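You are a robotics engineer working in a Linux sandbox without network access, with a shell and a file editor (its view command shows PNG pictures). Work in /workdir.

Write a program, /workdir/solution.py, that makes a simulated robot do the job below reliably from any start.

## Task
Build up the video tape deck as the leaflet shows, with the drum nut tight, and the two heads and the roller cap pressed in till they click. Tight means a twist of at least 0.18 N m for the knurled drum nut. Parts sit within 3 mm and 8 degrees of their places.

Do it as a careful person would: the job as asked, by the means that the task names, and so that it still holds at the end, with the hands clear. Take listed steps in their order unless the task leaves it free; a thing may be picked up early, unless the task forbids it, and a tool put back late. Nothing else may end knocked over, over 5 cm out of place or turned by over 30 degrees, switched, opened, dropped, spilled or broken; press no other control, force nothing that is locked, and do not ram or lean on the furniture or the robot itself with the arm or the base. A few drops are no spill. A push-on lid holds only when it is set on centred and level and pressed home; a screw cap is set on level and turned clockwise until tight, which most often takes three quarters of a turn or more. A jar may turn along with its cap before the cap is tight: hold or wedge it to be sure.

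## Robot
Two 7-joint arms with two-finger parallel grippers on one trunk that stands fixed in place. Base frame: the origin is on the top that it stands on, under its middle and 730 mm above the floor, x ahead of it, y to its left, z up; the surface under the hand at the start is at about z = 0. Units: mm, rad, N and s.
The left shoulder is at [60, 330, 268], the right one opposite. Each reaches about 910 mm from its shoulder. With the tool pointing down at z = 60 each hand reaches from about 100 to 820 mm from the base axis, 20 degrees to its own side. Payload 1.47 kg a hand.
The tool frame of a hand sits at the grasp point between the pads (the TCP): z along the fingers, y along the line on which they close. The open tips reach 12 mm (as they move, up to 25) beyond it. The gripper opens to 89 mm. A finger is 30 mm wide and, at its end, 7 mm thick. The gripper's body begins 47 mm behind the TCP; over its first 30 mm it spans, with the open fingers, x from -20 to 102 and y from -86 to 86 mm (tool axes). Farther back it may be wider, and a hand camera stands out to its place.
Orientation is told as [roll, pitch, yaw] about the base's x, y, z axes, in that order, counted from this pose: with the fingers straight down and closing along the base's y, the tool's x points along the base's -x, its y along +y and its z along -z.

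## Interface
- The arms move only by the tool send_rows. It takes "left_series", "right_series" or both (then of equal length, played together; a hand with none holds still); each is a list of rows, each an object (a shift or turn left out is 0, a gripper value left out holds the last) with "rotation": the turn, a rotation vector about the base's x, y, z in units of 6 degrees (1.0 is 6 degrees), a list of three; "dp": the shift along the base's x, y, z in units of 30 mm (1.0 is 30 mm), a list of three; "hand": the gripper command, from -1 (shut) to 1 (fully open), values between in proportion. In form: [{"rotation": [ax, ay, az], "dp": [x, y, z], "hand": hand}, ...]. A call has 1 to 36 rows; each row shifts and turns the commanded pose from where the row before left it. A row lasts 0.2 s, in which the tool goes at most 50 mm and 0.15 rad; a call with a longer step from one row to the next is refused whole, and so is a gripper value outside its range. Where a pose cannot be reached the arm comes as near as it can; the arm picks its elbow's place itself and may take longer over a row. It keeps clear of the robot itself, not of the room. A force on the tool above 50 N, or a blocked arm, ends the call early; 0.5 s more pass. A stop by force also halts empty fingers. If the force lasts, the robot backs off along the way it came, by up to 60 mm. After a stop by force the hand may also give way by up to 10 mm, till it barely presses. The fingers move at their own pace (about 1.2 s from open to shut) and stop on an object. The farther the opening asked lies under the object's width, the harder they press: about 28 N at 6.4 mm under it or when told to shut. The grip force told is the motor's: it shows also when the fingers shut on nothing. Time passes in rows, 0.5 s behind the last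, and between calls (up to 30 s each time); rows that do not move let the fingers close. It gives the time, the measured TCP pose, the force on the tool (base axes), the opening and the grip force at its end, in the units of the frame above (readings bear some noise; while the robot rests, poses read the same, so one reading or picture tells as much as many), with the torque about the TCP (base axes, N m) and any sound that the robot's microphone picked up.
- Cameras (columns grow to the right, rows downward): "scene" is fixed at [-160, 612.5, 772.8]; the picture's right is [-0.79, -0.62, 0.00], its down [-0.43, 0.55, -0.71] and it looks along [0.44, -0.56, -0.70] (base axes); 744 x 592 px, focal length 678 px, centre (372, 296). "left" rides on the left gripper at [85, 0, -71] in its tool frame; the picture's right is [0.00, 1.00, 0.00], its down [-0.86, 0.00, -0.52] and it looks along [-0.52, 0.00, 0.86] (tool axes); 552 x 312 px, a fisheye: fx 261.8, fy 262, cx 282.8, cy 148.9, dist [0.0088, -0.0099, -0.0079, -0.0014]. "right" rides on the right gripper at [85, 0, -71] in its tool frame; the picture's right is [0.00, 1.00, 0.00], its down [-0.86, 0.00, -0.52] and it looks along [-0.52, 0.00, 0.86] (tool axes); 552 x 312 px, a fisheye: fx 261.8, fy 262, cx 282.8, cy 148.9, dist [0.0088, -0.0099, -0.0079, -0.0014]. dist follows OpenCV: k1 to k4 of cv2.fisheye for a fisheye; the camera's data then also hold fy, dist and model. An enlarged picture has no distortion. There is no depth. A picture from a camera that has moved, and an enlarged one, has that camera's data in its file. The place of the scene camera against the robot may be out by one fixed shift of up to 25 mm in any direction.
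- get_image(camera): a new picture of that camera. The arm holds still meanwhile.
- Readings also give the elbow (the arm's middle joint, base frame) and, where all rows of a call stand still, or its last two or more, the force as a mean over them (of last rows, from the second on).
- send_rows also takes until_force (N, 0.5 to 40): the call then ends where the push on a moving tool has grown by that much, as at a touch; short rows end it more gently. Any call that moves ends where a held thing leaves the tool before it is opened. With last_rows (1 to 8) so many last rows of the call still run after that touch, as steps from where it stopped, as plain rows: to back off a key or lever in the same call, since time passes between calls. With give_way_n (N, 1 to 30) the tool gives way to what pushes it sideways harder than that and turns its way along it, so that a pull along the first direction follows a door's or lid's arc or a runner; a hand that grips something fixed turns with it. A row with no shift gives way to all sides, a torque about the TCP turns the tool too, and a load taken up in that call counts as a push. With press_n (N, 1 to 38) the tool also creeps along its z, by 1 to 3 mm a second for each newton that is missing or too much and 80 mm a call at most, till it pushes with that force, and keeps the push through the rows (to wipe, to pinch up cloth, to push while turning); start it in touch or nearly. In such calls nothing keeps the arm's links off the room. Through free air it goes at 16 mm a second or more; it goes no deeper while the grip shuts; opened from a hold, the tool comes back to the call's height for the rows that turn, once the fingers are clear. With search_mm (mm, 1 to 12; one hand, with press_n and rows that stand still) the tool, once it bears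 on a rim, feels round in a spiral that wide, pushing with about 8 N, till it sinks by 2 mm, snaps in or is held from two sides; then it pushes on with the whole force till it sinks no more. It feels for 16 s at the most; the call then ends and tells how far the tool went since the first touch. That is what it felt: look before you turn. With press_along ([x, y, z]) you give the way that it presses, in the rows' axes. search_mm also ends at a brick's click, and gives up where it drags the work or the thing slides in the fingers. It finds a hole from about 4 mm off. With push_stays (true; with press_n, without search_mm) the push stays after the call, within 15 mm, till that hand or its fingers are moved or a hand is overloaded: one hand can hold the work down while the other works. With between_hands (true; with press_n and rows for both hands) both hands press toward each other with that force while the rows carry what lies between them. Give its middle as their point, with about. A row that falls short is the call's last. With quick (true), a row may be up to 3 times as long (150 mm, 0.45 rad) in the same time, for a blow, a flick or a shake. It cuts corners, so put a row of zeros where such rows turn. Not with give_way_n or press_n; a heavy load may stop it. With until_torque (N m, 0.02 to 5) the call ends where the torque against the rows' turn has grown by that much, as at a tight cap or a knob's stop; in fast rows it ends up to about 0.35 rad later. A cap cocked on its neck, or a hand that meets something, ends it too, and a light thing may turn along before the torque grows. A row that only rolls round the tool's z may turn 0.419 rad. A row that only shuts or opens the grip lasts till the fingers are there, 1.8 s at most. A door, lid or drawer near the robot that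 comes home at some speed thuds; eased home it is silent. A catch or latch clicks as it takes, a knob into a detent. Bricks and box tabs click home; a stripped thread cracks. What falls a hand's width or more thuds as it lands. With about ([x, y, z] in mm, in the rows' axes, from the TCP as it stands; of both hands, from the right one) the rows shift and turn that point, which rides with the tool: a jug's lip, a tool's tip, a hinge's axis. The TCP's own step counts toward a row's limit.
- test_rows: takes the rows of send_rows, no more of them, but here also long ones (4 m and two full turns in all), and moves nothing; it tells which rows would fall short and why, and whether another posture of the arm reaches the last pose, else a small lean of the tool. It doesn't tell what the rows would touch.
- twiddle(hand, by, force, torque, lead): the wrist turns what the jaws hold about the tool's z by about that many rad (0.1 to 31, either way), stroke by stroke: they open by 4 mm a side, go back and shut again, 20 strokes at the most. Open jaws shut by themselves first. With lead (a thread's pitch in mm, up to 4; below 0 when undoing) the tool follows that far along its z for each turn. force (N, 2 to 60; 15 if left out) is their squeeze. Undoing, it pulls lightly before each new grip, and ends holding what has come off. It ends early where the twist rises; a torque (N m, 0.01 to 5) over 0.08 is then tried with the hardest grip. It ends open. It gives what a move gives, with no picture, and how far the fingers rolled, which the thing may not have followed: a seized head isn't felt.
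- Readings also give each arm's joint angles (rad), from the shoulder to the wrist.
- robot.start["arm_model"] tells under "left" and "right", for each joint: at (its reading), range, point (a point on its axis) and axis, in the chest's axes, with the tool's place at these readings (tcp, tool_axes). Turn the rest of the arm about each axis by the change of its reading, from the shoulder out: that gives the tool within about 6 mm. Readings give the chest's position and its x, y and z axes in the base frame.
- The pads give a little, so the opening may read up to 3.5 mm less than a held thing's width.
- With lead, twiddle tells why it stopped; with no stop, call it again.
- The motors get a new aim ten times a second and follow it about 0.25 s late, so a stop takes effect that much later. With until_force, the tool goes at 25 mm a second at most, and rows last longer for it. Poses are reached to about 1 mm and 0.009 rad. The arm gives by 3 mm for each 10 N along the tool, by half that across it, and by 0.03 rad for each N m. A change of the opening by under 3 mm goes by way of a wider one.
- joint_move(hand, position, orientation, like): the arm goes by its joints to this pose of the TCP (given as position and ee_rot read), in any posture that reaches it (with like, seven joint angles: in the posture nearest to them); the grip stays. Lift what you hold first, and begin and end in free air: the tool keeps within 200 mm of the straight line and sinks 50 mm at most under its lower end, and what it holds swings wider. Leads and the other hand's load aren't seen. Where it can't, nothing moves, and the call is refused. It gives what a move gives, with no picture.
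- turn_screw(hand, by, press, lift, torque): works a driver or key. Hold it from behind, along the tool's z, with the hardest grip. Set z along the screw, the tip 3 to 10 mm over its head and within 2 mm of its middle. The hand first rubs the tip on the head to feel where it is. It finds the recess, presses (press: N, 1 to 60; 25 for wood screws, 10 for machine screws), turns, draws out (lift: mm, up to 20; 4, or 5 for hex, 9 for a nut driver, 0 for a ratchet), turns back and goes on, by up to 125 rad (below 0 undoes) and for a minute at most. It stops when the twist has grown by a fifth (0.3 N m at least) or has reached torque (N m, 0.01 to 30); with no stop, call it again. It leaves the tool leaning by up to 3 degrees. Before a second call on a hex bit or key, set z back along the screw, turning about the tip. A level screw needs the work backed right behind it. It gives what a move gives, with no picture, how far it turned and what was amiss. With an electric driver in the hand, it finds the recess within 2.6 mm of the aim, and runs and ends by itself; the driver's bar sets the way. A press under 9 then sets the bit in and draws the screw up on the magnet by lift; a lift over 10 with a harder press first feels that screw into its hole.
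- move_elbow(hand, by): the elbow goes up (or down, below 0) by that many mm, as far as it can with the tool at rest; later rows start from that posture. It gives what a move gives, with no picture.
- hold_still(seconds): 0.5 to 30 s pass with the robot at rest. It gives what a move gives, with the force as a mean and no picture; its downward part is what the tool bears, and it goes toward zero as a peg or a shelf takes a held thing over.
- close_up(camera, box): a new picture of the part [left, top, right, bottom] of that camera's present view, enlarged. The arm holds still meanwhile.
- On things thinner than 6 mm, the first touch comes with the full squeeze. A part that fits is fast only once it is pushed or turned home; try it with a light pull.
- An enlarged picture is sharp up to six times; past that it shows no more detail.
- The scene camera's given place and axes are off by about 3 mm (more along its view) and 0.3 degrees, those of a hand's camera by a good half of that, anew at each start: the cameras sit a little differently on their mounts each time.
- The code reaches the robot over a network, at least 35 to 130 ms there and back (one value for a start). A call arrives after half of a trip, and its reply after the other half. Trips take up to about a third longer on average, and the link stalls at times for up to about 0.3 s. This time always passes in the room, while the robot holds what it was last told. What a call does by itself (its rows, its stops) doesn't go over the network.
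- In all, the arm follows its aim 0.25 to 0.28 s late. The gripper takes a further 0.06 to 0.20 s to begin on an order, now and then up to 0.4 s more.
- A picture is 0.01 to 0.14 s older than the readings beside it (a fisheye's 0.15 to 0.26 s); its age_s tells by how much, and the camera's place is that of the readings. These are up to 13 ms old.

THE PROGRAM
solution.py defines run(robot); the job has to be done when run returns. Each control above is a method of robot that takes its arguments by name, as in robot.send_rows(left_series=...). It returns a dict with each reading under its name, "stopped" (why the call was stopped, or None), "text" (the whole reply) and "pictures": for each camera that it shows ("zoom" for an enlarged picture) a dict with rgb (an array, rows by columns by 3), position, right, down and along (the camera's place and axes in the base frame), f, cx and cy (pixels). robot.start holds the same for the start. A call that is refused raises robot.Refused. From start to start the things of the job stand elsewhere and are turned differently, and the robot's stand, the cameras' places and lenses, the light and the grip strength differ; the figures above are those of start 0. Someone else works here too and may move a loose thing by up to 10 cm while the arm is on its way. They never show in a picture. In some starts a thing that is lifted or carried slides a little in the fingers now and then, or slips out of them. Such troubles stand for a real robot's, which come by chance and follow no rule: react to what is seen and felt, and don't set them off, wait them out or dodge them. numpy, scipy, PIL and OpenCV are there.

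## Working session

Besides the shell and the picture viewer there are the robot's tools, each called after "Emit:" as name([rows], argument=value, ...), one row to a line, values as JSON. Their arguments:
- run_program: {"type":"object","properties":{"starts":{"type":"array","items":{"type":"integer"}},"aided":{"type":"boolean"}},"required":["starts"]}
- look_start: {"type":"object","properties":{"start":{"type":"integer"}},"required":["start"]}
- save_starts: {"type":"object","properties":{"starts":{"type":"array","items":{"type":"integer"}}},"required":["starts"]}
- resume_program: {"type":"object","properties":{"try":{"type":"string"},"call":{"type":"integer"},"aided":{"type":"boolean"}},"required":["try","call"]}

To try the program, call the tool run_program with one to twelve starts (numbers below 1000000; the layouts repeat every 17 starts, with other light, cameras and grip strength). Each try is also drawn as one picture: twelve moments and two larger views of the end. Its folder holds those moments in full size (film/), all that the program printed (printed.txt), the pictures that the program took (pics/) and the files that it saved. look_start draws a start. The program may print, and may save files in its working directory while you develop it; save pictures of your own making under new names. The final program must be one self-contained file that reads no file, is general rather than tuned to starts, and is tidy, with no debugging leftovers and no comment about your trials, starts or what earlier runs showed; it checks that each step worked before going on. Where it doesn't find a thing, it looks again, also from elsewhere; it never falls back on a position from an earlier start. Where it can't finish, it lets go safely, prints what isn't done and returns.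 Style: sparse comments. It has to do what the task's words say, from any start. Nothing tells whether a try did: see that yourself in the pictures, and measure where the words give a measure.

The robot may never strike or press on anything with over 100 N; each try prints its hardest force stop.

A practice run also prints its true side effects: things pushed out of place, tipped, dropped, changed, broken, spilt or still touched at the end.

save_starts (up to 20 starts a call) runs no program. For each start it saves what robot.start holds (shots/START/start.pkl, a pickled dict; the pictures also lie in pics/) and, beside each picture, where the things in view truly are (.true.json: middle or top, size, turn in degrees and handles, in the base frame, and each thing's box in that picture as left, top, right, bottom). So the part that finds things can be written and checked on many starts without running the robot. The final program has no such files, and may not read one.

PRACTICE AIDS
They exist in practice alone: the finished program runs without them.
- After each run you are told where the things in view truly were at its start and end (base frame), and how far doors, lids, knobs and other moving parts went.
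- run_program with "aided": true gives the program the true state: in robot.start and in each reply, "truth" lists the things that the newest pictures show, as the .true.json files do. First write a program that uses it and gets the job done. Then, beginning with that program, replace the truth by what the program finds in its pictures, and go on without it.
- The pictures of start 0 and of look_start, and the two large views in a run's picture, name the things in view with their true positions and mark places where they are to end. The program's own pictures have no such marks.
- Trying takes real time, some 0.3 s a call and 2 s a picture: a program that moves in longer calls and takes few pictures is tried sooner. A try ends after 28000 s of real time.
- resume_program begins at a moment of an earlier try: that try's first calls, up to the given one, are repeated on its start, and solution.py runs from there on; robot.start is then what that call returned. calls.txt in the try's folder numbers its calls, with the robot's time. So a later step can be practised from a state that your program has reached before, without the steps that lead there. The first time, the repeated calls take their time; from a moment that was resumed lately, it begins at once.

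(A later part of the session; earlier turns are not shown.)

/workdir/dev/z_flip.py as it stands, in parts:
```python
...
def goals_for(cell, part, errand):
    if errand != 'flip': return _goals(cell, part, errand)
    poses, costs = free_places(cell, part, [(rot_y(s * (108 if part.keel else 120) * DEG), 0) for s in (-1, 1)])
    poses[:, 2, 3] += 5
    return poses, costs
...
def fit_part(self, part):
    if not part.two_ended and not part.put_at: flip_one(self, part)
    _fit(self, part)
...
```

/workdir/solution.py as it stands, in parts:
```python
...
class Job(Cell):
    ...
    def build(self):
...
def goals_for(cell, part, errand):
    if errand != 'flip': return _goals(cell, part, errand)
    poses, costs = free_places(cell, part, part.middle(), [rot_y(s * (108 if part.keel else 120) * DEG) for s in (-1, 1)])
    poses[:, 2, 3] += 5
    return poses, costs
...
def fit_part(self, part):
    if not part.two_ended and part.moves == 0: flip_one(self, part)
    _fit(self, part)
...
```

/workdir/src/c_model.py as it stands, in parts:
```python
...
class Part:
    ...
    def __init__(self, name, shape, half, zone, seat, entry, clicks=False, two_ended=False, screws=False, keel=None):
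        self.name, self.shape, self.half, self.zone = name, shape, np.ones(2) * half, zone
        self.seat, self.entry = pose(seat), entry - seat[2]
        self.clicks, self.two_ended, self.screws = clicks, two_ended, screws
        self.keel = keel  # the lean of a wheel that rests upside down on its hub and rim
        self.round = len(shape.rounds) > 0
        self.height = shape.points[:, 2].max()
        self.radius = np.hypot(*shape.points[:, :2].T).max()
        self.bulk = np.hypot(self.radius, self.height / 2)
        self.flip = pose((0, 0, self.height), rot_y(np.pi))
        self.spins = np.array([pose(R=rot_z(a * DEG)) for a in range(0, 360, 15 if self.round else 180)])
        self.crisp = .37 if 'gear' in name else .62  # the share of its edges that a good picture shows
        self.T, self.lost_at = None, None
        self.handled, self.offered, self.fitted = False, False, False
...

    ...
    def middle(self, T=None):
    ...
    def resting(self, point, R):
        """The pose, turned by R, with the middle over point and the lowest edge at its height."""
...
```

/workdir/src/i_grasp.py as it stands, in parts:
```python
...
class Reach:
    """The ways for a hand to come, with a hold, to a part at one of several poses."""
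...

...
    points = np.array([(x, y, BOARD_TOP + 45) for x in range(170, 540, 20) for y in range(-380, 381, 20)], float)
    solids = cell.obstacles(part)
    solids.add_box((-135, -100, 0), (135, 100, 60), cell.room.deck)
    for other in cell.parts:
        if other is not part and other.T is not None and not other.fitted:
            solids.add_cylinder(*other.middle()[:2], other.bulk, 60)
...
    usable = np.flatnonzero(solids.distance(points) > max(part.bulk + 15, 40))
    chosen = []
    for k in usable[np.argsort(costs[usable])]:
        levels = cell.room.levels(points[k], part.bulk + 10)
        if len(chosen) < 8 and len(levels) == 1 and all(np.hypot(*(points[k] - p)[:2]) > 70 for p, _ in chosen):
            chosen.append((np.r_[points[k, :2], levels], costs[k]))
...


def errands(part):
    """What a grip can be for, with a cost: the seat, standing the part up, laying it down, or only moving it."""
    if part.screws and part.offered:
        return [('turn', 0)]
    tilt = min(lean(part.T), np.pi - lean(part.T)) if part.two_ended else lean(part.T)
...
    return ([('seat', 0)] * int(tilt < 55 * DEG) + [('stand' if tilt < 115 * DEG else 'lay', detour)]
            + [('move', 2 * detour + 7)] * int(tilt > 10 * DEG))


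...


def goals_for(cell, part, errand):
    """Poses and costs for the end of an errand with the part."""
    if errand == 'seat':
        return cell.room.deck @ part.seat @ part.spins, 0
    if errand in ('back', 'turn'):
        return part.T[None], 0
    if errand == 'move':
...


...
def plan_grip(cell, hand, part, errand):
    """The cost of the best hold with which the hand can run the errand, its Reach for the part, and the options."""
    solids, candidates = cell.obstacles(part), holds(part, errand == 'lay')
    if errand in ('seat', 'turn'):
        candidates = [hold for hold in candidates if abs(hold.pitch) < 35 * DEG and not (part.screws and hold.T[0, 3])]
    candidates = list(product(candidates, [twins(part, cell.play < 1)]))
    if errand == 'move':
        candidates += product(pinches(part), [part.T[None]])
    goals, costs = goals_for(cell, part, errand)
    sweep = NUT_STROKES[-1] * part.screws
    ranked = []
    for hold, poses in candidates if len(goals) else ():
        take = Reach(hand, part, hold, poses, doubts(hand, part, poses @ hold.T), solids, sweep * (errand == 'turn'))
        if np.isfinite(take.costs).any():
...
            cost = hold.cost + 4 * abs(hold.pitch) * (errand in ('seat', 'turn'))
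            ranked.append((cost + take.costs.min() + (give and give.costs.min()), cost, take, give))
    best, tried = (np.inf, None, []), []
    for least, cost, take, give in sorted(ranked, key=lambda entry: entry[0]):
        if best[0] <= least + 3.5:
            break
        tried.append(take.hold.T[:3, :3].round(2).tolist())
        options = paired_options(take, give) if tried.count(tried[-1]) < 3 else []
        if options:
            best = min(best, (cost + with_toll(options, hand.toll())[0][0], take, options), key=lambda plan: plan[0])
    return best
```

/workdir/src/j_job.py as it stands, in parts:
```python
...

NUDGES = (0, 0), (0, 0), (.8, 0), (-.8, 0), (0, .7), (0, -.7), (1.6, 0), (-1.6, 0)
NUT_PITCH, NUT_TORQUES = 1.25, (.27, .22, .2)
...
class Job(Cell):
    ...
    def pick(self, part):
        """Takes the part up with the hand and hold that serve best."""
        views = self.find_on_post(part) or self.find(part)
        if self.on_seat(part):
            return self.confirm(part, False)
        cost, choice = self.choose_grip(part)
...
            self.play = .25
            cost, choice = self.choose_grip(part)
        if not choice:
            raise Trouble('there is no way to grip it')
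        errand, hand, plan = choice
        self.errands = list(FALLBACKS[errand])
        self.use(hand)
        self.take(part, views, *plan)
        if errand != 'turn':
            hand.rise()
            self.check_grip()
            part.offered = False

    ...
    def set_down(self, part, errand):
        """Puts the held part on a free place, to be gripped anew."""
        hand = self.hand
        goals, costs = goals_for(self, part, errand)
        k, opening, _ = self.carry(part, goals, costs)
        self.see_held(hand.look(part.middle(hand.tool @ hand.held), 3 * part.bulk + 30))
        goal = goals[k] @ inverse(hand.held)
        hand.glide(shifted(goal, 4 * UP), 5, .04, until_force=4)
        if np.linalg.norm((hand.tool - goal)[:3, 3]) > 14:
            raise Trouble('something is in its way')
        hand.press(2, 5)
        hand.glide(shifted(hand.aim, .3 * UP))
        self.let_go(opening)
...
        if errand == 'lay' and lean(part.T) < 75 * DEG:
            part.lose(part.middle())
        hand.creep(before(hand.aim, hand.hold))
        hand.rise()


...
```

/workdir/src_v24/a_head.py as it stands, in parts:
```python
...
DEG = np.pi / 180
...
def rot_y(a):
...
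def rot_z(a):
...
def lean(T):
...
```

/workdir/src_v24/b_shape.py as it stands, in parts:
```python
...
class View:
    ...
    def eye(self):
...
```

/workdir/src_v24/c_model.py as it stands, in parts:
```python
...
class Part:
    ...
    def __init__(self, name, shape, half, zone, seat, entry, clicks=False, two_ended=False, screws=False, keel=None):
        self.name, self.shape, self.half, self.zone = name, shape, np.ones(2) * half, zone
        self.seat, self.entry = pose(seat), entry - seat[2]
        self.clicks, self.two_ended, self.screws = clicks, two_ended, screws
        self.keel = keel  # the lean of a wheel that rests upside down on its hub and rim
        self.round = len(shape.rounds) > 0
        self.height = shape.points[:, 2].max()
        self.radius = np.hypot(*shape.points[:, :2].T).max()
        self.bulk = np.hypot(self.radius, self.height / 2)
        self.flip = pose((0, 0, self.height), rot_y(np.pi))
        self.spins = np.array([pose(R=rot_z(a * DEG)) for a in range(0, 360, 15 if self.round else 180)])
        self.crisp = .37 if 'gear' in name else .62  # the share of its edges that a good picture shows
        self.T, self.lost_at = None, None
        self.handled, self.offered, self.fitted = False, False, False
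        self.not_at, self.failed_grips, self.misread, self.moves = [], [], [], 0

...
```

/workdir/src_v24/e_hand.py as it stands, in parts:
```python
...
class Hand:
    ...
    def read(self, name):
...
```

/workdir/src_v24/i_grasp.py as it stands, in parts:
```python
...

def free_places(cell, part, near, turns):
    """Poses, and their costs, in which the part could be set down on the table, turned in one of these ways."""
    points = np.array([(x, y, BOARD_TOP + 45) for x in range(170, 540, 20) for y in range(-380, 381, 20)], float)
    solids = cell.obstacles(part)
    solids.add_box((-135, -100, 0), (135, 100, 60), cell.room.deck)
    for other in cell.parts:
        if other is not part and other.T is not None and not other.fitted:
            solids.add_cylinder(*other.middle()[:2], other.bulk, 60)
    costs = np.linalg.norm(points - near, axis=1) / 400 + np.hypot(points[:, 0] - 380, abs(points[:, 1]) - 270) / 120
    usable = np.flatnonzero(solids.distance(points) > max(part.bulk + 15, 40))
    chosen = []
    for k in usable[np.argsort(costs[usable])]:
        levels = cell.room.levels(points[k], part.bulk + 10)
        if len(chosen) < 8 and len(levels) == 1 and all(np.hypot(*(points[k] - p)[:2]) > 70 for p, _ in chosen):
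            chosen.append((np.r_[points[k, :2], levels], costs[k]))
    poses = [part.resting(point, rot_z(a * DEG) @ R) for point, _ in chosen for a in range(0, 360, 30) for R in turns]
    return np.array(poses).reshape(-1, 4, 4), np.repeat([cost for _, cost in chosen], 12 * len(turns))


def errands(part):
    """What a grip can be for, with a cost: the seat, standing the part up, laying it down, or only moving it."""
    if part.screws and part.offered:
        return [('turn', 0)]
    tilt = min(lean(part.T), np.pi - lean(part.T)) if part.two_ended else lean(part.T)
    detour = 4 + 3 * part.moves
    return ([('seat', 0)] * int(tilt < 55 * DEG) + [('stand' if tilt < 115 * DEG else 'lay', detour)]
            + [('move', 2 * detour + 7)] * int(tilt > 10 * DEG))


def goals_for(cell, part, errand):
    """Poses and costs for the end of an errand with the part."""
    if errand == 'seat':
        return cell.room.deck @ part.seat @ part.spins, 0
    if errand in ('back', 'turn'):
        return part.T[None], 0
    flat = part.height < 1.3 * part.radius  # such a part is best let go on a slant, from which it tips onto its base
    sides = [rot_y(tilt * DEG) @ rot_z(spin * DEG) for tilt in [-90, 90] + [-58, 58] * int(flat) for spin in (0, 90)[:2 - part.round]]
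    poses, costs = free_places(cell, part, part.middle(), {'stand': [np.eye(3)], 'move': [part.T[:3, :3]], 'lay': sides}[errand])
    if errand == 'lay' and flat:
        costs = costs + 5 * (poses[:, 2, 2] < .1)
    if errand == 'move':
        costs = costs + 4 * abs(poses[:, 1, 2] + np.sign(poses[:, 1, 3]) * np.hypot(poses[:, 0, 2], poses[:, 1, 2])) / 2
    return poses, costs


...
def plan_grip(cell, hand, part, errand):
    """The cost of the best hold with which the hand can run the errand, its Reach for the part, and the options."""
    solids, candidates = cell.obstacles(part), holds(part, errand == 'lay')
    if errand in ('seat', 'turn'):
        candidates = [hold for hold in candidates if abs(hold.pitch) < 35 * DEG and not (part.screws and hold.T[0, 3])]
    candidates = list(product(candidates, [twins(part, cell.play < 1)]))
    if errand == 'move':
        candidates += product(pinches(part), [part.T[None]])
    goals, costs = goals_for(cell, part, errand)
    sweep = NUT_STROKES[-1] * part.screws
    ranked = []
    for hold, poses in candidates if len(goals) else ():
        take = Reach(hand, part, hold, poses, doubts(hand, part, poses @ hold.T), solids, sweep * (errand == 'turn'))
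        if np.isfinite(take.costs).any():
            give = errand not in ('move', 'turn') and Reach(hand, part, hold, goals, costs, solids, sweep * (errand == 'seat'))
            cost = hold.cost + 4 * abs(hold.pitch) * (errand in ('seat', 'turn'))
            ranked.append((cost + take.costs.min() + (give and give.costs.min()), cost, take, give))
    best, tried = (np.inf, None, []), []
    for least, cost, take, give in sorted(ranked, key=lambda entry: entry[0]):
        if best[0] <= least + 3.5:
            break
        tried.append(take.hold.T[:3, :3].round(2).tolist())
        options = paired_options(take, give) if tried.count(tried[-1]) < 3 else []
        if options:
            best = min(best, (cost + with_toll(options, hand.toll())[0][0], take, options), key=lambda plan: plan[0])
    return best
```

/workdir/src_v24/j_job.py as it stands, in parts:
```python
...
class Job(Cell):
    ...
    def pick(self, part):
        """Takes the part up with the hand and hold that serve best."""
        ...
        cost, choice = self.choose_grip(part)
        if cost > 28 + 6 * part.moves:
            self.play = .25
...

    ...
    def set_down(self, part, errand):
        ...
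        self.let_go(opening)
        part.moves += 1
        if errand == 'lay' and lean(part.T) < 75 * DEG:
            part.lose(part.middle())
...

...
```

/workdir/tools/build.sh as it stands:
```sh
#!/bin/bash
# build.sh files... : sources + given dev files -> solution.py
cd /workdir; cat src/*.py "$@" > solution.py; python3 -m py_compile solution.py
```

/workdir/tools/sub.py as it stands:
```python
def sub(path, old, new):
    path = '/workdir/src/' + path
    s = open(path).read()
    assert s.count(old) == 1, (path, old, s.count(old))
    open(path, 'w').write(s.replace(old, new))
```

```bash
cd /workdir && grep -n "inward" src/d_arm.py | head -3; grep -n "\.moves" src/*.py | cut -c1-160; python3 - <<'EOF'
exec(open('tools/sub.py').read())
sub('i_grasp.py', '''    flat = part.height < 1.3 * part.radius  # such a part is best let go on a slant, from which it tips onto its base
    sides = [rot_y(tilt * DEG) @ rot_z(spin * DEG) for tilt in [-90, 90] + [-58, 58] * int(flat) for spin in (0, 90)[:2 - part.round]]
    poses, costs = free_places(cell, part, part.middle(), {'stand': [np.eye(3)], 'move': [part.T[:3, :3]], 'lay': sides}[errand])
    if errand == 'lay' and flat:
        costs = costs + 5 * (poses[:, 2, 2] < .1)
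    if errand == 'move':
        costs = costs + 4 * abs(poses[:, 1, 2] + np.sign(poses[:, 1, 3]) * np.hypot(poses[:, 0, 2], poses[:, 1, 2])) / 2
    return poses, costs
''', '''    if errand == 'move':
        poses, costs = free_places(cell, part, [(part.T[:3, :3], 0)])
        return poses, costs + 2 * abs(poses[:, 1, 2] + np.sign(poses[:, 1, 3]) * np.hypot(poses[:, 0, 2], poses[:, 1, 2]))
    return free_places(cell, part, [(rot_y(side * tilt) @ rot_z(spin * DEG), cost) for tilt, cost in slants(part, errand)
                                    for side in (1, -1)[:1 + bool(tilt)] for spin in (0, 90)[:1 + bool(tilt and not part.round)]])
''')
sub('i_grasp.py', '''def goals_for(cell, part, errand):''', '''def slants(part, errand):
    """Leans, with a cost, at which the part may be let go so that it comes to rest on its base or its side."""
    tips_at = np.arctan2(part.radius, part.height / 2)
    if errand == 'stand':
        return [(0, 0)] + [(30 * DEG, 2)] * int(tips_at > 50 * DEG)
    leans = [(58 * DEG, 0), (90 * DEG, 5)] if tips_at > 57 * DEG else [(90 * DEG, 0)]
    return leans + [(170 * DEG - tips_at, leans[-1][1] + 3)] * (not part.keel)


def goals_for(cell, part, errand):''')
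sub('i_grasp.py', '''def free_places(cell, part, near, turns):
    """Poses, and their costs, in which the part could be set down on the table, turned in one of these ways."""''',
'''def free_places(cell, part, turns):
    """Poses, and their costs, in which the part could be set down on the table, with one of these (turn, cost)."""''')
sub('i_grasp.py', '''    costs = np.linalg.norm(points - near, axis=1) / 400 + np.hypot(points[:, 0] - 380, abs(points[:, 1]) - 270) / 120
''', '''    costs = np.linalg.norm(points - part.middle(), axis=1) / 400 + np.hypot(points[:, 0] - 380, abs(points[:, 1]) - 270) / 120
    for place in part.put_at:
        costs += np.hypot(*(points - place)[:, :2].T) < 50
''')
sub('i_grasp.py', '''    poses = [part.resting(point, rot_z(a * DEG) @ R) for point, _ in chosen for a in range(0, 360, 30) for R in turns]
    return np.array(poses).reshape(-1, 4, 4), np.repeat([cost for _, cost in chosen], 12 * len(turns))
''', '''    ways = list(product(chosen, range(0, 360, 30), turns))
    poses = [part.resting(point, rot_z(a * DEG) @ R) for (point, _), a, (R, _) in ways]
    return np.array(poses).reshape(-1, 4, 4), np.array([cost + extra for (_, cost), _, (_, extra) in ways])
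''')
sub('i_grasp.py', "detour = 4 + 3 * part.moves", "detour = 4 + 3 * len(part.put_at)")
sub('i_grasp.py', '''            give = errand not in ('move', 'turn') and Reach(hand, part, hold, goals, costs, solids, sweep * (errand == 'seat'))
''', '''            ending = (sweep, 0) if errand == 'seat' else (0, 4)
            give = errand not in ('move', 'turn') and Reach(hand, part, hold, goals, costs, solids, *ending)
''')
sub('j_job.py', "if cost > 28 + 6 * part.moves:", "if cost > 28 + 6 * len(part.put_at):")
sub('j_job.py', "        part.moves += 1\n        if errand == 'lay' and lean(part.T) < 75 * DEG:", "        part.put_at.append(part.middle())\n        if errand == 'lay' and lean(part.T) < 75 * DEG:")
sub('c_model.py', "self.not_at, self.failed_grips, self.misread, self.moves = [], [], [], 0", "self.not_at, self.put_at, self.failed_grips, self.misread = [], [], [], []")
EOF
sed -i 's/p.moves+=1/p.put_at.append(p.middle())/' tools/t_chain.py tools/t_plan.py
sed -i 's/part.moves == 0/not part.put_at/; s/free_places(cell, part, part.middle(), \[rot_y(s \* (108 if part.keel else 120) \* DEG) for/free_places(cell, part, [(rot_y(s * (108 if part.keel else 120) * DEG), 0) for/' dev/z_flip.py
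(python3 tools/t_chain.py 0,5 4,6 180,90 > out/c1.txt 2>&1 &) ; python3 tools/t_chain.py 7,16 4,6 180,90 > out/c2.txt 2>&1; sleep 20; cat out/c1.txt out/c2.txt
```

```text
146:        room, inward = self.room_to_limits(q), np.maximum(np.sin(q[..., 0]) * np.sin(q[..., 1]) - .6, 0)
149:        return np.where(room > .1, 5 * np.maximum(.45 - room, 0) + 2 * stiff + twisted + 8 * (inward + bent_back(q)), np.inf)
225:        inward = unit(np.array([380, self.arm.shoulder[1] * .6, T[2, 3]]) - T[:3, 3])
src/c_model.py:68:        self.not_at, self.failed_grips, self.misread, self.moves = [], [], [], 0
src/i_grasp.py:140:    detour = 4 + 3 * part.moves
src/j_job.py:134:        if cost > 28 + 6 * part.moves:
src/j_job.py:416:        part.moves += 1
0 drum nut 180.0  r move2 p-22->180@370,280+0 l lay16 p45->108@410,240+0 l stand8 p75->30@430,300+0 l seat3 p0 OK 34s
0 drum nut 90.0  r stand7 p75->30@370,280+0 l seat4 p0 OK 8s
0 roller cap 180.0  r lay12 p60->117@430,-360+-0 r stand10 p90->30@290,-380+0 r seat6 p0 OK 16s
0 roller cap 90.0  r move2 p-22->90@350,-340+0 r stand11 p90->30@370,260+0 l seat3 p0 OK 14s
5 drum nut 180.0  l move3 p0->180@310,220+0 r lay15 p45->108@370,260+0 l stand6 p75->30@330,300+0 l seat4 p0 OK 32s
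5 drum nut 90.0  l stand8 p75->30@370,260+0 l seat5 p0 OK 10s
5 roller cap 180.0  r lay10 p60->117@390,-260+-0 r stand10 p90->30@390,-360+0 r seat3 p0 OK 17s
5 roller cap 90.0  r stand13 p-75->30@390,-260+0 r seat3 p0 OK 4s
7 drum nut 180.0  l move3 p0->180@410,200+0 l lay15 p45->108@390,260+0 r stand6 p75->30@350,300+0 l seat5 p0 OK 38s
7 drum nut 90.0  l stand7 p75->30@370,260+0 l seat5 p0 OK 9s
7 roller cap 180.0  r lay12 p60->117@390,-280+-0 r stand11 p90->30@390,260+0 l seat3 p0 OK 13s
7 roller cap 90.0  r move4 p-22->90@450,-320+0 r stand10 p90->30@390,-280+0 r seat3 p0 OK 14s
16 drum nut 180.0  l lay18 p45T->108@390,280+0 r stand6 p75->30@350,240+0 l seat4 p0 OK 47s
16 drum nut 90.0  l move1 p0->90@430,340+-0 l stand7 p75->30@390,280+0 l seat3 p0 OK 20s
16 roller cap 180.0  r lay13 p60->117@370,-280+-0 l stand9 p90->30@330,-320+0 r seat4 p0 OK 16s
16 roller cap 90.0  r move7 p44->90@310,-320+0 l stand9 p90->30@370,-280+0 r seat4 p0 OK 22s
```

```bash
cd /workdir && python3 - <<'EOF'
exec(open('tools/sub.py').read())
sub('j_job.py', "NUDGES = (0, 0), (0, 0), (.8, 0), (-.8, 0), (0, .7), (0, -.7), (1.6, 0), (-1.6, 0)",
"NUDGES = (0, 0), (0, 0), (.8, 0), (-.8, 0), (0, .7), (0, -.7), (1.6, 0), (-1.6, 0), (2.4, 0), (-2.4, 0), (0, 1.4), (0, -1.4)")
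EOF
(timeout 560 python3 tools/t_plan.py 0 1 2 4 5 6 7 8 > out/c1.txt 2>&1 &) ; timeout 560 python3 tools/t_plan.py 10 11 12 13 14 15 16 > out/c2.txt 2>&1; cat out/c1.txt out/c2.txt
```

```text
0 move2p-90>stand9p60m4>4m4 5p-15 9p-15m5 2 stand*6p-30>4 5 8p-15 5p-15m4 2m4 3 1 2 1 7p-30m4 107 146s
1 5p-15m6 3m7 2 3 move*7p44m10>stand4p-30m4>4m5 5p-15 *4p-15 4m4 4m4 4p-15m5 stand14p60T>4p-15m4 4 1 5m3 113 120s
2 5p-15m4 5p-30m4 3 2 8 4p15m5 3 2 4 6p-30 2 *2m3 1 3 74 68s
4 6p-15 4m4 4 7p-15 5 3 4 3 5m4 5p-15m5 1 4m3 2 4p-30m4 90 77s
5 4p-15m4 4p-15m3 5p-15m6 3 6m3 move5p-90m4>stand9p60m7>3m4 4m6 move3p90>stand12p-45m4>2 2 6p-15m5 2m4 stand*10p75>5 2m9 3m5 129 128s
10 4 4m4 3 6p-15 5m4 4 5p-15 3 6p-30 5 5p-15 *3 1 2 77 86s
11 2m4 move5p22>stand9p60m4>3m4 3 2 3m5 *7p-30 3 3m4 6p-15 *4p-30 1 4m4 4p15 4p15m4 93 114s
12 stand*8p60m6>2 5 3m3 2 stand5p-15>4 stand*9p60m4>4 5 4m3 4p-15m3 5 1 2m3 2 5p-15m4 98 98s
13 2p-15m3 8p-15m6 3 4 4m3 4p-15m4 4p-15 *4p-15 move2p-90>stand10p45m4>2 4m6 3m3 6m3 2 3 96 102s
14 6p-30m3 2p-15 4p-30m4 6m5 5m4 5 2 2 4m4 3m4 3m3 4 5 1 90 63s
```

```bash
cd /workdir && cat out/c1.txt out/c2.txt | cut -c1-200; grep -n "^NUDGES" src/j_job.py; pgrep -af t_plan
```

```text
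0 move2p-90>stand9p60m4>4m4 5p-15 9p-15m5 2 stand*6p-30>4 5 8p-15 5p-15m4 2m4 3 1 2 1 7p-30m4 107 146s
1 5p-15m6 3m7 2 3 move*7p44m10>stand4p-30m4>4m5 5p-15 *4p-15 4m4 4m4 4p-15m5 stand14p60T>4p-15m4 4 1 5m3 113 120s
2 5p-15m4 5p-30m4 3 2 8 4p15m5 3 2 4 6p-30 2 *2m3 1 3 74 68s
4 6p-15 4m4 4 7p-15 5 3 4 3 5m4 5p-15m5 1 4m3 2 4p-30m4 90 77s
5 4p-15m4 4p-15m3 5p-15m6 3 6m3 move5p-90m4>stand9p60m7>3m4 4m6 move3p90>stand12p-45m4>2 2 6p-15m5 2m4 stand*10p75>5 2m9 3m5 129 128s
10 4 4m4 3 6p-15 5m4 4 5p-15 3 6p-30 5 5p-15 *3 1 2 77 86s
11 2m4 move5p22>stand9p60m4>3m4 3 2 3m5 *7p-30 3 3m4 6p-15 *4p-30 1 4m4 4p15 4p15m4 93 114s
12 stand*8p60m6>2 5 3m3 2 stand5p-15>4 stand*9p60m4>4 5 4m3 4p-15m3 5 1 2m3 2 5p-15m4 98 98s
13 2p-15m3 8p-15m6 3 4 4m3 4p-15m4 4p-15 *4p-15 move2p-90>stand10p45m4>2 4m6 3m3 6m3 2 3 96 102s
14 6p-30m3 2p-15 4p-30m4 6m5 5m4 5 2 2 4m4 3m4 3m3 4 5 1 90 63s
3:NUDGES = (0, 0), (0, 0), (.8, 0), (-.8, 0), (0, .7), (0, -.7), (1.6, 0), (-1.6, 0), (2.4, 0), (-2.4, 0), (0, 1.4), (0, -1.4)
```

```bash
cd /workdir && (timeout 570 python3 tools/t_plan.py 6 7 8 > out/c1.txt 2>&1 &) ; timeout 400 python3 tools/t_plan.py 15 16 > out/c2.txt 2>&1; timeout 170 python3 tools/t_park.py $(seq 201 240) 2>&1 | awk '/BAD|TROUBLE|False/{print} END{print NR" starts"}'; cat out/c1.txt out/c2.txt
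```

```text
40 starts
6 4 move*2p-22>stand*10p60m4>2 1 4m4 7 4 4 2 4 4 2 *1 4p-15m3 3m5 90 116s
15 *5 *5p-15m4 4m5 3m4 stand7p-15>3m4 3m4 *6m5 *4p-30 4p-15m6 6m8 2m4 3 5m4 2 110 87s
16 3p-15 3 2m6 3 stand5p-45>7 3 11p-15 5 3m4 2m4 5p-30m4 6 1 3 87 71s
```

```bash
cd /workdir && sleep 45; cat out/c1.txt; sed -i 's/if not part.two_ended and not part.put_at: flip_one/if part.name in ("drum nut", "roller cap") and not part.put_at: flip_one/' dev/z_flip.py && tail -6 dev/z_flip.py && tools/build.sh dev/z_log.py dev/z_flip.py
```

```text
6 4 move*2p-22>stand*10p60m4>2 1 4m4 7 4 4 2 4 4 2 *1 4p-15m3 3m5 90 116s
7 5p-15 5p-15m3 3 5p-15m3 4short 3 5p-15 5p15 6 stand7p-60>4 2m3 6p-30m6 3 1 84 73s
    FLIPPING['on'] = False
_fit = Job.fit_part
def fit_part(self, part):
    if part.name in ("drum nut", "roller cap") and not part.put_at: flip_one(self, part)
    _fit(self, part)
Job.fit_part = fit_part
```

Emit:
run_program(starts=[135,134,210,229,284,296], aided=true)

```text
start 135: the program ran to its end; ended at 1567 s after 809 calls; force stops 0; side effects: none; picture: runs/032_start135/film.png
truly, at the start (base frame, mm): video tape deck middle [376.0, -24.0, 42.0], turned 3.0 degrees; large white gear middle [512.0, -468.0, 10.0], turned -44.0 degrees; small blue gear middle [521.0, -370.0, 16.0], turned -142.0 degrees; grey reel table middle [165.0, -158.0, 13.0], turned 13.0 degrees; black reel table middle [487.0, -280.0, 22.0], turned -101.0 degrees; orange clutch wheel middle [219.0, -352.0, 19.0], turned 37.0 degrees; dull lower drum middle [448.0, 313.0, 18.0], turned -112.0 degrees; green-topped head drum middle [322.0, 187.0, 17.0], turned -58.0 degrees; white guide roller middle [251.0, 305.0, 22.0], turned -103.0 degrees; white guide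 roller middle [184.0, 79.0, 13.0], turned 127.0 degrees; rubber pinch roller middle [507.0, -227.0, 20.0], turned 121.0 degrees; knurled drum nut middle [463.0, 394.0, 11.0], turned 114.0 degrees; red erase head middle [306.0, 258.0, 24.0], turned 25.0 degrees; silver sound head middle [509.0, 163.0, 15.0], turned 94.0 degrees; yellow roller cap middle [190.0, -457.0, 6.0], turned 161.0 degrees; bench multimeter range knob middle [300.0, 644.0, 203.0], turned to 0.0 degrees (shut 0.0, open 120.0)
truly, at the end (base frame, mm): video tape deck middle [376.0, -24.0, 42.0], turned 3.0 degrees; large white gear middle [469.0, -18.0, 47.0], turned 153.0 degrees; small blue gear middle [470.0, -63.0, 47.0], turned -108.0 degrees; grey reel table middle [307.0, -85.0, 50.0], turned -15.0 degrees; black reel table middle [397.0, -80.0, 50.0], turned -67.0 degrees; orange clutch wheel middle [352.0, -83.0, 47.0], turned -170.0 degrees; dull lower drum middle [353.0, 23.0, 49.0], turned -169.0 degrees; green-topped head drum middle [352.0, 23.0, 66.0], turned -86.0 degrees; white guide roller middle [406.0, -8.0, 52.0], turned 171.0 degrees; white guide roller middle [301.0, -6.0, 52.0], turned 141.0 degrees; rubber pinch roller middle [477.0, 49.0, 50.0], turned 79.0 degrees; knurled drum nut middle [352.0, 23.0, 81.0], turned -65.0 degrees; red erase head middle [266.0, 33.0, 49.0], turned 3.0 degrees; silver sound head middle [423.0, 52.0, 49.0], turned 3.0 degrees; yellow roller cap middle [477.0, 49.0, 68.0], turned -76.0 degrees; parts carton middle [343.0, 563.0, 343.0], turned 170.0 degrees
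truly, parts that move: bench multimeter range knob turns from 0 (shut) to 120 (open) degrees: 0 at the start, 0 to 0 on the way, 0 at the end
FLIPPED drum nut
the deck is built
808 calls 122 pics 1374 s real, 1567 s sim, 219 cpu, 368 MB

start 134: the program ran to its end; ended at 1695 s after 912 calls; force stops 0; side effects: none; picture: runs/032_start134/film.png
truly, at the start (base frame, mm): video tape deck middle [205.0, 12.0, 42.0], turned 107.0 degrees; large white gear middle [461.0, -197.0, 19.0], turned 100.0 degrees; small blue gear middle [241.0, -348.0, 19.0], turned 50.0 degrees; grey reel table middle [310.0, -224.0, 22.0], turned -100.0 degrees; black reel table middle [320.0, -403.0, 22.0], turned -153.0 degrees; orange clutch wheel middle [227.0, -186.0, 17.0], turned -44.0 degrees; dull lower drum middle [273.0, 232.0, 18.0], turned -117.0 degrees; green-topped head drum middle [504.0, 260.0, 17.0], turned 136.0 degrees; white guide roller middle [148.0, 256.0, 13.0], turned -177.0 degrees; white guide roller middle [481.0, 445.0, 13.0], turned -30.0 degrees; rubber pinch roller middle [472.0, -258.0, 20.0], turned 52.0 degrees; knurled drum nut middle [270.0, 444.0, 7.0], turned -49.0 degrees; red erase head middle [508.0, 64.0, 15.0], turned -27.0 degrees; silver sound head middle [409.0, 48.0, 15.0], turned -20.0 degrees; yellow roller cap middle [223.0, -295.0, 15.0], turned 101.0 degrees; tape deck leaflet middle [645.0, -12.0, 133.0], turned -91.0 degrees
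truly, at the end (base frame, mm): video tape deck middle [205.0, 12.0, 42.0], turned 107.0 degrees; large white gear middle [176.0, 99.0, 47.0], turned -168.0 degrees; small blue gear middle [221.0, 113.0, 47.0], turned 9.0 degrees; grey reel table middle [281.0, -40.0, 50.0], turned -47.0 degrees; black reel table middle [255.0, 46.0, 50.0], turned -35.0 degrees; orange clutch wheel middle [268.0, 3.0, 47.0], turned -52.0 degrees; dull lower drum middle [166.0, -23.0, 49.0], turned -72.0 degrees; green-topped head drum middle [166.0, -23.0, 66.0], turned 17.0 degrees; white guide roller middle [205.0, -66.0, 52.0], turned -174.0 degrees; white guide roller middle [183.0, 36.0, 52.0], turned 113.0 degrees; rubber pinch roller middle [110.0, 92.0, 50.0], turned -88.0 degrees; knurled drum nut middle [165.0, -23.0, 81.0], turned -176.0 degrees; red erase head middle [177.0, -109.0, 49.0], turned 107.0 degrees; silver sound head middle [120.0, 39.0, 50.0], turned -73.0 degrees; yellow roller cap middle [110.0, 92.0, 68.0], turned -2.0 degrees; parts carton middle [343.0, 563.0, 343.0], turned 170.0 degrees
the deck is built
907 calls 120 pics 1596 s real, 1695 s sim, 214 cpu, 370 MB

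start 210: the program ran to its end; ended at 1553 s after 786 calls; force stops 0; side effects: none; picture: runs/032_start210/film.png
truly, at the start (base frame, mm): video tape deck middle [403.0, 4.0, 42.0], turned -91.0 degrees; large white gear middle [456.0, -241.0, 19.0], turned -53.0 degrees; small blue gear middle [253.0, -213.0, 17.0], turned 143.0 degrees; grey reel table middle [186.0, -150.0, 13.0], turned -84.0 degrees; black reel table middle [242.0, -413.0, 22.0], turned 53.0 degrees; orange clutch wheel middle [176.0, 17.0, 10.0], turned -105.0 degrees; dull lower drum middle [426.0, 225.0, 18.0], turned 154.0 degrees; green-topped head drum middle [317.0, 324.0, 17.0], turned -149.0 degrees; white guide roller middle [487.0, 217.0, 22.0], turned 90.0 degrees; white guide roller middle [185.0, 161.0, 13.0], turned -36.0 degrees; rubber pinch roller middle [269.0, -309.0, 20.0], turned -67.0 degrees; knurled drum nut middle [183.0, 215.0, 7.0], turned 158.0 degrees; red erase head middle [202.0, 313.0, 7.0], turned -113.0 degrees; silver sound head middle [259.0, 152.0, 15.0], turned -151.0 degrees; yellow roller cap middle [471.0, -407.0, 15.0], turned 69.0 degrees; bench multimeter range knob middle [300.0, 644.0, 203.0], turned to 0.0 degrees (shut 0.0, open 120.0)
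truly, at the end (base frame, mm): video tape deck middle [425.0, 49.0, 42.0], turned -92.0 degrees; large white gear middle [425.0, -43.0, 47.0], turned -10.0 degrees; small blue gear middle [379.0, -42.0, 47.0], turned 115.0 degrees; grey reel table middle [370.0, 123.0, 50.0], turned 124.0 degrees; black reel table middle [367.0, 32.0, 50.0], turned -159.0 degrees; orange clutch wheel middle [368.0, 77.0, 47.0], turned -121.0 degrees; dull lower drum middle [474.0, 69.0, 49.0], turned -132.0 degrees; green-topped head drum middle [474.0, 69.0, 66.0], turned 119.0 degrees; white guide roller middle [450.0, 122.0, 52.0], turned 89.0 degrees; white guide roller middle [438.0, 18.0, 52.0], turned -67.0 degrees; rubber pinch roller middle [490.0, -57.0, 50.0], turned 36.0 degrees; knurled drum nut middle [474.0, 70.0, 81.0], turned 96.0 degrees; red erase head middle [490.0, 155.0, 49.0], turned -92.0 degrees; silver sound head middle [498.0, -3.0, 50.0], turned -91.0 degrees; yellow roller cap middle [491.0, -57.0, 68.0], turned 142.0 degrees; parts carton middle [343.0, 563.0, 343.0], turned 170.0 degrees
truly, parts that move: bench multimeter range knob turns from 0 (shut) to 120 (open) degrees: 0 at the start, 0 to 0 on the way, 0 at the end; soldering station power switch turns from 0 (shut) to 44 (open) degrees: -0 at the start, -0 to -0 on the way, -0 at the end
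the deck is built
785 calls 122 pics 1390 s real, 1553 s sim, 245 cpu, 366 MB

start 229: the program ran to its end; ended at 1499 s after 770 calls; force stops 0; side effects: none; picture: runs/032_start229/film.png
truly, at the start (base frame, mm): video tape deck middle [296.0, -12.0, 42.0], turned -10.0 degrees; large white gear middle [569.0, -476.0, 10.0], turned -117.0 degrees; small blue gear middle [464.0, -306.0, 19.0], turned 124.0 degrees; grey reel table middle [357.0, -483.0, 18.0], turned -145.0 degrees; black reel table middle [358.0, -341.0, 22.0], turned -38.0 degrees; orange clutch wheel middle [320.0, -231.0, 15.0], turned -105.0 degrees; dull lower drum middle [358.0, 316.0, 18.0], turned 3.0 degrees; green-topped head drum middle [522.0, 245.0, 17.0], turned 105.0 degrees; white guide roller middle [333.0, 244.0, 22.0], turned 112.0 degrees; white guide roller middle [545.0, 379.0, 13.0], turned -4.0 degrees; rubber pinch roller middle [463.0, -183.0, 11.0], turned 13.0 degrees; knurled drum nut middle [215.0, 283.0, 7.0], turned -88.0 degrees; red erase head middle [252.0, 151.0, 24.0], turned -11.0 degrees; silver sound head middle [361.0, 395.0, 15.0], turned 43.0 degrees; yellow roller cap middle [170.0, -449.0, 6.0], turned -22.0 degrees; hot air station power switch middle [423.0, 598.0, 200.0], turned to -0.0 degrees (shut 0.0, open 44.0)
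truly, at the end (base frame, mm): video tape deck middle [296.0, -12.0, 42.0], turned -10.0 degrees; large white gear middle [387.0, -25.0, 47.0], turned -48.0 degrees; small blue gear middle [379.0, -71.0, 47.0], turned 162.0 degrees; grey reel table middle [215.0, -57.0, 50.0], turned -78.0 degrees; black reel table middle [304.0, -72.0, 50.0], turned -17.0 degrees; orange clutch wheel middle [259.0, -64.0, 47.0], turned -86.0 degrees; dull lower drum middle [282.0, 39.0, 49.0], turned -38.0 degrees; green-topped head drum middle [282.0, 39.0, 66.0], turned 95.0 degrees; white guide roller middle [226.0, 22.0, 52.0], turned 57.0 degrees; white guide roller middle [327.0, -3.0, 52.0], turned 12.0 degrees; rubber pinch roller middle [409.0, 38.0, 50.0], turned -138.0 degrees; knurled drum nut middle [282.0, 39.0, 81.0], turned -77.0 degrees; red erase head middle [200.0, 67.0, 49.0], turned -10.0 degrees; silver sound head middle [357.0, 53.0, 49.0], turned -10.0 degrees; yellow roller cap middle [410.0, 38.0, 68.0], turned 118.0 degrees; parts carton middle [343.0, 513.0, 343.0], turned 170.0 degrees
truly, parts that move: hot air station power switch turns from 0 (shut) to 44 (open) degrees: -0 at the start, -0 to -0 on the way, -0 at the end; soldering station power switch turns from 0 (shut) to 44 (open) degrees: -0 at the start, -0 to -0 on the way, -0 at the end
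pinch roller: stopped in row 22 (right hand): the held thing left the tool
the deck is built
769 calls 113 pics 1368 s real, 1499 s sim, 216 cpu, 356 MB

start 284: the program ran to its end; ended at 1641 s after 835 calls; force stops 0; side effects: none; picture: runs/032_start284/film.png
truly, at the start (base frame, mm): video tape deck middle [380.0, 11.0, 42.0], turned -92.0 degrees; large white gear middle [438.0, -313.0, 19.0], turned 36.0 degrees; small blue gear middle [297.0, -411.0, 19.0], turned 173.0 degrees; grey reel table middle [225.0, -372.0, 22.0], turned 142.0 degrees; black reel table middle [187.0, -55.0, 13.0], turned 46.0 degrees; orange clutch wheel middle [476.0, -218.0, 16.0], turned 44.0 degrees; dull lower drum middle [295.0, 323.0, 18.0], turned 12.0 degrees; green-topped head drum middle [441.0, 204.0, 17.0], turned -114.0 degrees; white guide roller middle [513.0, 419.0, 13.0], turned 30.0 degrees; white guide roller middle [532.0, 255.0, 13.0], turned -70.0 degrees; rubber pinch roller middle [203.0, -240.0, 10.0], turned -97.0 degrees; knurled drum nut middle [360.0, 448.0, 7.0], turned 107.0 degrees; red erase head middle [236.0, 296.0, 24.0], turned 104.0 degrees; silver sound head middle [237.0, 169.0, 9.0], turned 136.0 degrees; yellow roller cap middle [354.0, -414.0, 15.0], turned 2.0 degrees; bench multimeter range knob middle [300.0, 644.0, 203.0], turned to 0.0 degrees (shut 0.0, open 120.0)
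truly, at the end (base frame, mm): video tape deck middle [380.0, 11.0, 42.0], turned -92.0 degrees; large white gear middle [379.0, -81.0, 47.0], turned 93.0 degrees; small blue gear middle [333.0, -79.0, 47.0], turned -113.0 degrees; grey reel table middle [325.0, 85.0, 50.0], turned 4.0 degrees; black reel table middle [322.0, -5.0, 50.0], turned 30.0 degrees; orange clutch wheel middle [323.0, 41.0, 47.0], turned 64.0 degrees; dull lower drum middle [429.0, 31.0, 49.0], turned -19.0 degrees; green-topped head drum middle [429.0, 31.0, 66.0], turned -131.0 degrees; white guide roller middle [405.0, 84.0, 52.0], turned -45.0 degrees; white guide roller middle [394.0, -19.0, 52.0], turned 93.0 degrees; rubber pinch roller middle [444.0, -95.0, 50.0], turned 141.0 degrees; knurled drum nut middle [429.0, 31.0, 81.0], turned 26.0 degrees; red erase head middle [446.0, 117.0, 49.0], turned 88.0 degrees; silver sound head middle [453.0, -42.0, 49.0], turned -92.0 degrees; yellow roller cap middle [444.0, -95.0, 68.0], turned 119.0 degrees; parts carton middle [343.0, 563.0, 343.0], turned 170.0 degrees
truly, parts that move: bench multimeter range knob turns from 0 (shut) to 120 (open) degrees: 0 at the start, 0 to 0 on the way, 0 at the end
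sound head: it is no longer where it was
the deck is built
835 calls 125 pics 1390 s real, 1641 s sim, 233 cpu, 366 MB

start 296: the program ran to its end; ended at 1547 s after 789 calls; force stops 0; side effects: none; picture: runs/032_start296/film.png
truly, at the start (base frame, mm): video tape deck middle [228.0, -29.0, 42.0], turned -3.0 degrees; large white gear middle [500.0, -415.0, 15.0], turned -80.0 degrees; small blue gear middle [166.0, -253.0, 17.0], turned -103.0 degrees; grey reel table middle [305.0, -251.0, 22.0], turned -61.0 degrees; black reel table middle [307.0, -366.0, 22.0], turned 79.0 degrees; orange clutch wheel middle [248.0, -480.0, 14.0], turned 132.0 degrees; dull lower drum middle [462.0, 355.0, 18.0], turned 32.0 degrees; green-topped head drum middle [281.0, 380.0, 17.0], turned 150.0 degrees; white guide roller middle [192.0, 116.0, 13.0], turned 60.0 degrees; white guide roller middle [234.0, 302.0, 22.0], turned 91.0 degrees; rubber pinch roller middle [346.0, -174.0, 11.0], turned -132.0 degrees; knurled drum nut middle [334.0, 183.0, 16.0], turned 83.0 degrees; red erase head middle [220.0, 178.0, 24.0], turned 138.0 degrees; silver sound head middle [515.0, 218.0, 15.0], turned 38.0 degrees; yellow roller cap middle [422.0, -494.0, 6.0], turned 102.0 degrees; parts carton middle [293.0, 513.0, 343.0], turned 170.0 degrees
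truly, at the end (base frame, mm): video tape deck middle [228.0, -29.0, 42.0], turned -3.0 degrees; large white gear middle [320.0, -31.0, 47.0], turned 16.0 degrees; small blue gear middle [317.0, -77.0, 47.0], turned -30.0 degrees; grey reel table middle [153.0, -84.0, 50.0], turned 40.0 degrees; black reel table middle [243.0, -88.0, 50.0], turned 168.0 degrees; orange clutch wheel middle [198.0, -86.0, 47.0], turned 70.0 degrees; dull lower drum middle [208.0, 19.0, 49.0], turned -16.0 degrees; green-topped head drum middle [208.0, 19.0, 66.0], turned -3.0 degrees; white guide roller middle [258.0, -17.0, 52.0], turned 118.0 degrees; white guide roller middle [155.0, -4.0, 52.0], turned 163.0 degrees; rubber pinch roller middle [335.0, 34.0, 50.0], turned -30.0 degrees; knurled drum nut middle [208.0, 20.0, 81.0], turned 5.0 degrees; red erase head middle [123.0, 37.0, 49.0], turned 177.0 degrees; silver sound head middle [281.0, 42.0, 49.0], turned -2.0 degrees; yellow roller cap middle [335.0, 34.0, 68.0], turned -112.0 degrees; parts carton middle [293.0, 513.0, 343.0], turned 170.0 degrees
the deck is built
788 calls 111 pics 1334 s real, 1547 s sim, 211 cpu, 368 MB
```

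```bash
cd /workdir; awk '/take drum nut/{f=1} /inspect pinch roller/{f=0} f' runs/032_start135/log.txt | grep -v '^  #' | cut -c1-170 | head -70; for k in 134 210 229 284 296; do grep -h "^flip\|leant\|PRINT" runs/032_start$k/log.txt | cut -c1-120; done
```

```text
>> take drum nut
PRINT FLIPPED drum nut
>> search drum nut
>> inspect drum nut
   pin 1 1 [403.3  286.93  16.01] lean 180 share 0.89 edges 0.65
   pin 2 1 [403.1 286.4  16. ] lean 180 share 0.74 edges 0.57
   plan left lay ('18.1', 'pitch 45', array([ -7.34,   0.  , -16.92]), np.float64(26.4)) 3s
   plan right lay ('18.4', 'pitch 45', array([ -7.34,   0.  , -16.92]), np.float64(26.4)) 3s
   plan left move ('4.5', 'pitch 0', array([  0.  ,   0.3 , -13.52]), np.float64(26.392515016050083)) 7s
>> take drum nut
>> set_down drum nut
   held [-0.0, -0.1, -0.1] [[-0.0, 0.4, -0.6]] [0.49 0.38 0.22 0.14 0.15 0.16 0.15 0.11]
>> inspect drum nut
   pin 1 1 [390.54 280.12  16.01] lean 180 share 0.88 edges 0.68
   pin 2 1 [390.58 280.05  16.01] lean 180 share 0.77 edges 0.62
   plan left lay ('18.9', 'pitch 45', array([ -7.34,   0.  , -16.92]), np.float64(26.4)) 4s
   plan right lay ('20.3', 'pitch 0', array([ 10. ,   0. , -13.5]), np.float64(26.4)) 2s
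>> take drum nut
>> set_down drum nut
   held [0.2, 0.4, 0.1] [[0.2, 0.4, 0.1]] [0.61 0.49 0.24 0.19 0.1  0.13 0.09 0.06]
>> inspect drum nut
   pin 1 1 [434.34 321.51  22.19] lean 90 share 0.75 edges 0.81
   pin 2 1 [434.18 321.46  22.18] lean 90 share 0.70 edges 0.74
   plan left stand ('10.5', 'pitch 75', array([18.71,  0.  , 24.84]), np.float64(26.0)) 2s
   plan right stand ('9.0', 'pitch 75', array([18.71,  0.  , 24.84]), np.float64(26.0)) 2s
>> take drum nut
>> set_down drum nut
   REFUSED joint_move {'hand': 'left', 'position': [537.85, 88.46, 188.52]} it found no way there; nothing moved
   held [-0.4, 0.6, -0.6] [[-1.5, 1.6, -0.5]] [0.48 0.39 0.39 0.38 0.37 0.34 0.3  0.26]
>> inspect drum nut
   pin 1 1 [408.73 196.73  16.02] lean 0 share 0.92 edges 0.63
   pin 2 1 [408.67 196.59  16.01] lean 0 share 0.81 edges 0.60
   plan left seat ('3.0', 'pitch 0', array([ 0.  ,  0.  , 28.55]), np.float64(26.0)) 1s
>> take drum nut
>> place drum nut
   held [-0.0, 0.2, 0.1] [[-0.0, 0.3, 0.1]] [0.56 0.45 0.45 0.21 0.22 0.21 0.2  0.17]
   deck [0.34, 0.57, 0.0, 0.0, 0.0, -0.01] 0.60 874 [0.37, 0.58, 0.0, 0.0, 0.0, -0.01] 0.60
   held [-0.0, 0.0, 0.1] [[-0.0, 0.1, 0.2]] [0.57 0.46 0.46 0.21 0.21 0.2  0.15 0.13]
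   deck [-0.07, 0.22, 0.0, 0.0, 0.0, 0.02] 0.54 792 [-0.03, 0.22, 0.0, 0.0, 0.0, 0.02] 0.54
   in (0, 0) height 7.3 of 9.0 [-0.3  -0.18]
>> screw drum nut
   stop at stroke 18 height 0.1573679461600861
   tighten 0.27 stopped in row 11 (left hand): the torque grew by the amount asked; the commanded pose is now the measured one -0.33106617339147704
>> confirm drum nut
   seat [0.03, 0.05, -0.12, -0.01, 0.11, -0.0] share 0.68 edges 0.99
flip drum nut there is no way to grip it
flip roller cap there is no way to grip it
PRINT the deck is built
PRINT 907 calls 120 pics 1596 s real, 1695 s sim, 214 cpu, 370 MB
flip drum nut there is no way to grip it
flip roller cap there is no way to grip it
PRINT the deck is built
PRINT 785 calls 122 pics 1390 s real, 1553 s sim, 245 cpu, 366 MB
flip drum nut there is no way to grip it
PRINT pinch roller: stopped in row 22 (right hand): the held thing left the tool
flip roller cap there is no way to grip it
PRINT the deck is built
PRINT 769 calls 113 pics 1368 s real, 1499 s sim, 216 cpu, 356 MB
PRINT sound head: it is no longer where it was
flip drum nut there is no way to grip it
flip roller cap there is no way to grip it
PRINT the deck is built
PRINT 835 calls 125 pics 1390 s real, 1641 s sim, 233 cpu, 366 MB
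flip drum nut there is no way to grip it
flip roller cap there is no way to grip it
PRINT the deck is built
PRINT 788 calls 111 pics 1334 s real, 1547 s sim, 211 cpu, 368 MB
```

```bash
cd /workdir && sed -i 's/(108 if part.keel else 120)/(108 if part.keel else 70 if "cap" in part.name else 88)/; s/poses\[:, 2, 3\] += 5/poses[:, 2, 3] += 14/' dev/z_flip.py && sed -n 6,10p dev/z_flip.py && cat > tools/build.sh <<'EOF'
#!/bin/bash
# build.sh files... : sources + given dev files -> solution.py; with none, the DEV lines are left out
cd /workdir
if [ $# -gt 0 ]; then cat src/*.py "$@" > solution.py; else cat src/*.py | grep -v '# DEV$' > solution.py; fi
python3 -m py_compile solution.py
EOF
tools/build.sh dev/z_log.py dev/z_flip.py && echo built
```

```text
def goals_for(cell, part, errand):
    if errand != 'flip': return _goals(cell, part, errand)
    poses, costs = free_places(cell, part, [(rot_y(s * (108 if part.keel else 70 if "cap" in part.name else 88) * DEG), 0) for s in (-1, 1)])
    poses[:, 2, 3] += 14
    return poses, costs
built
```

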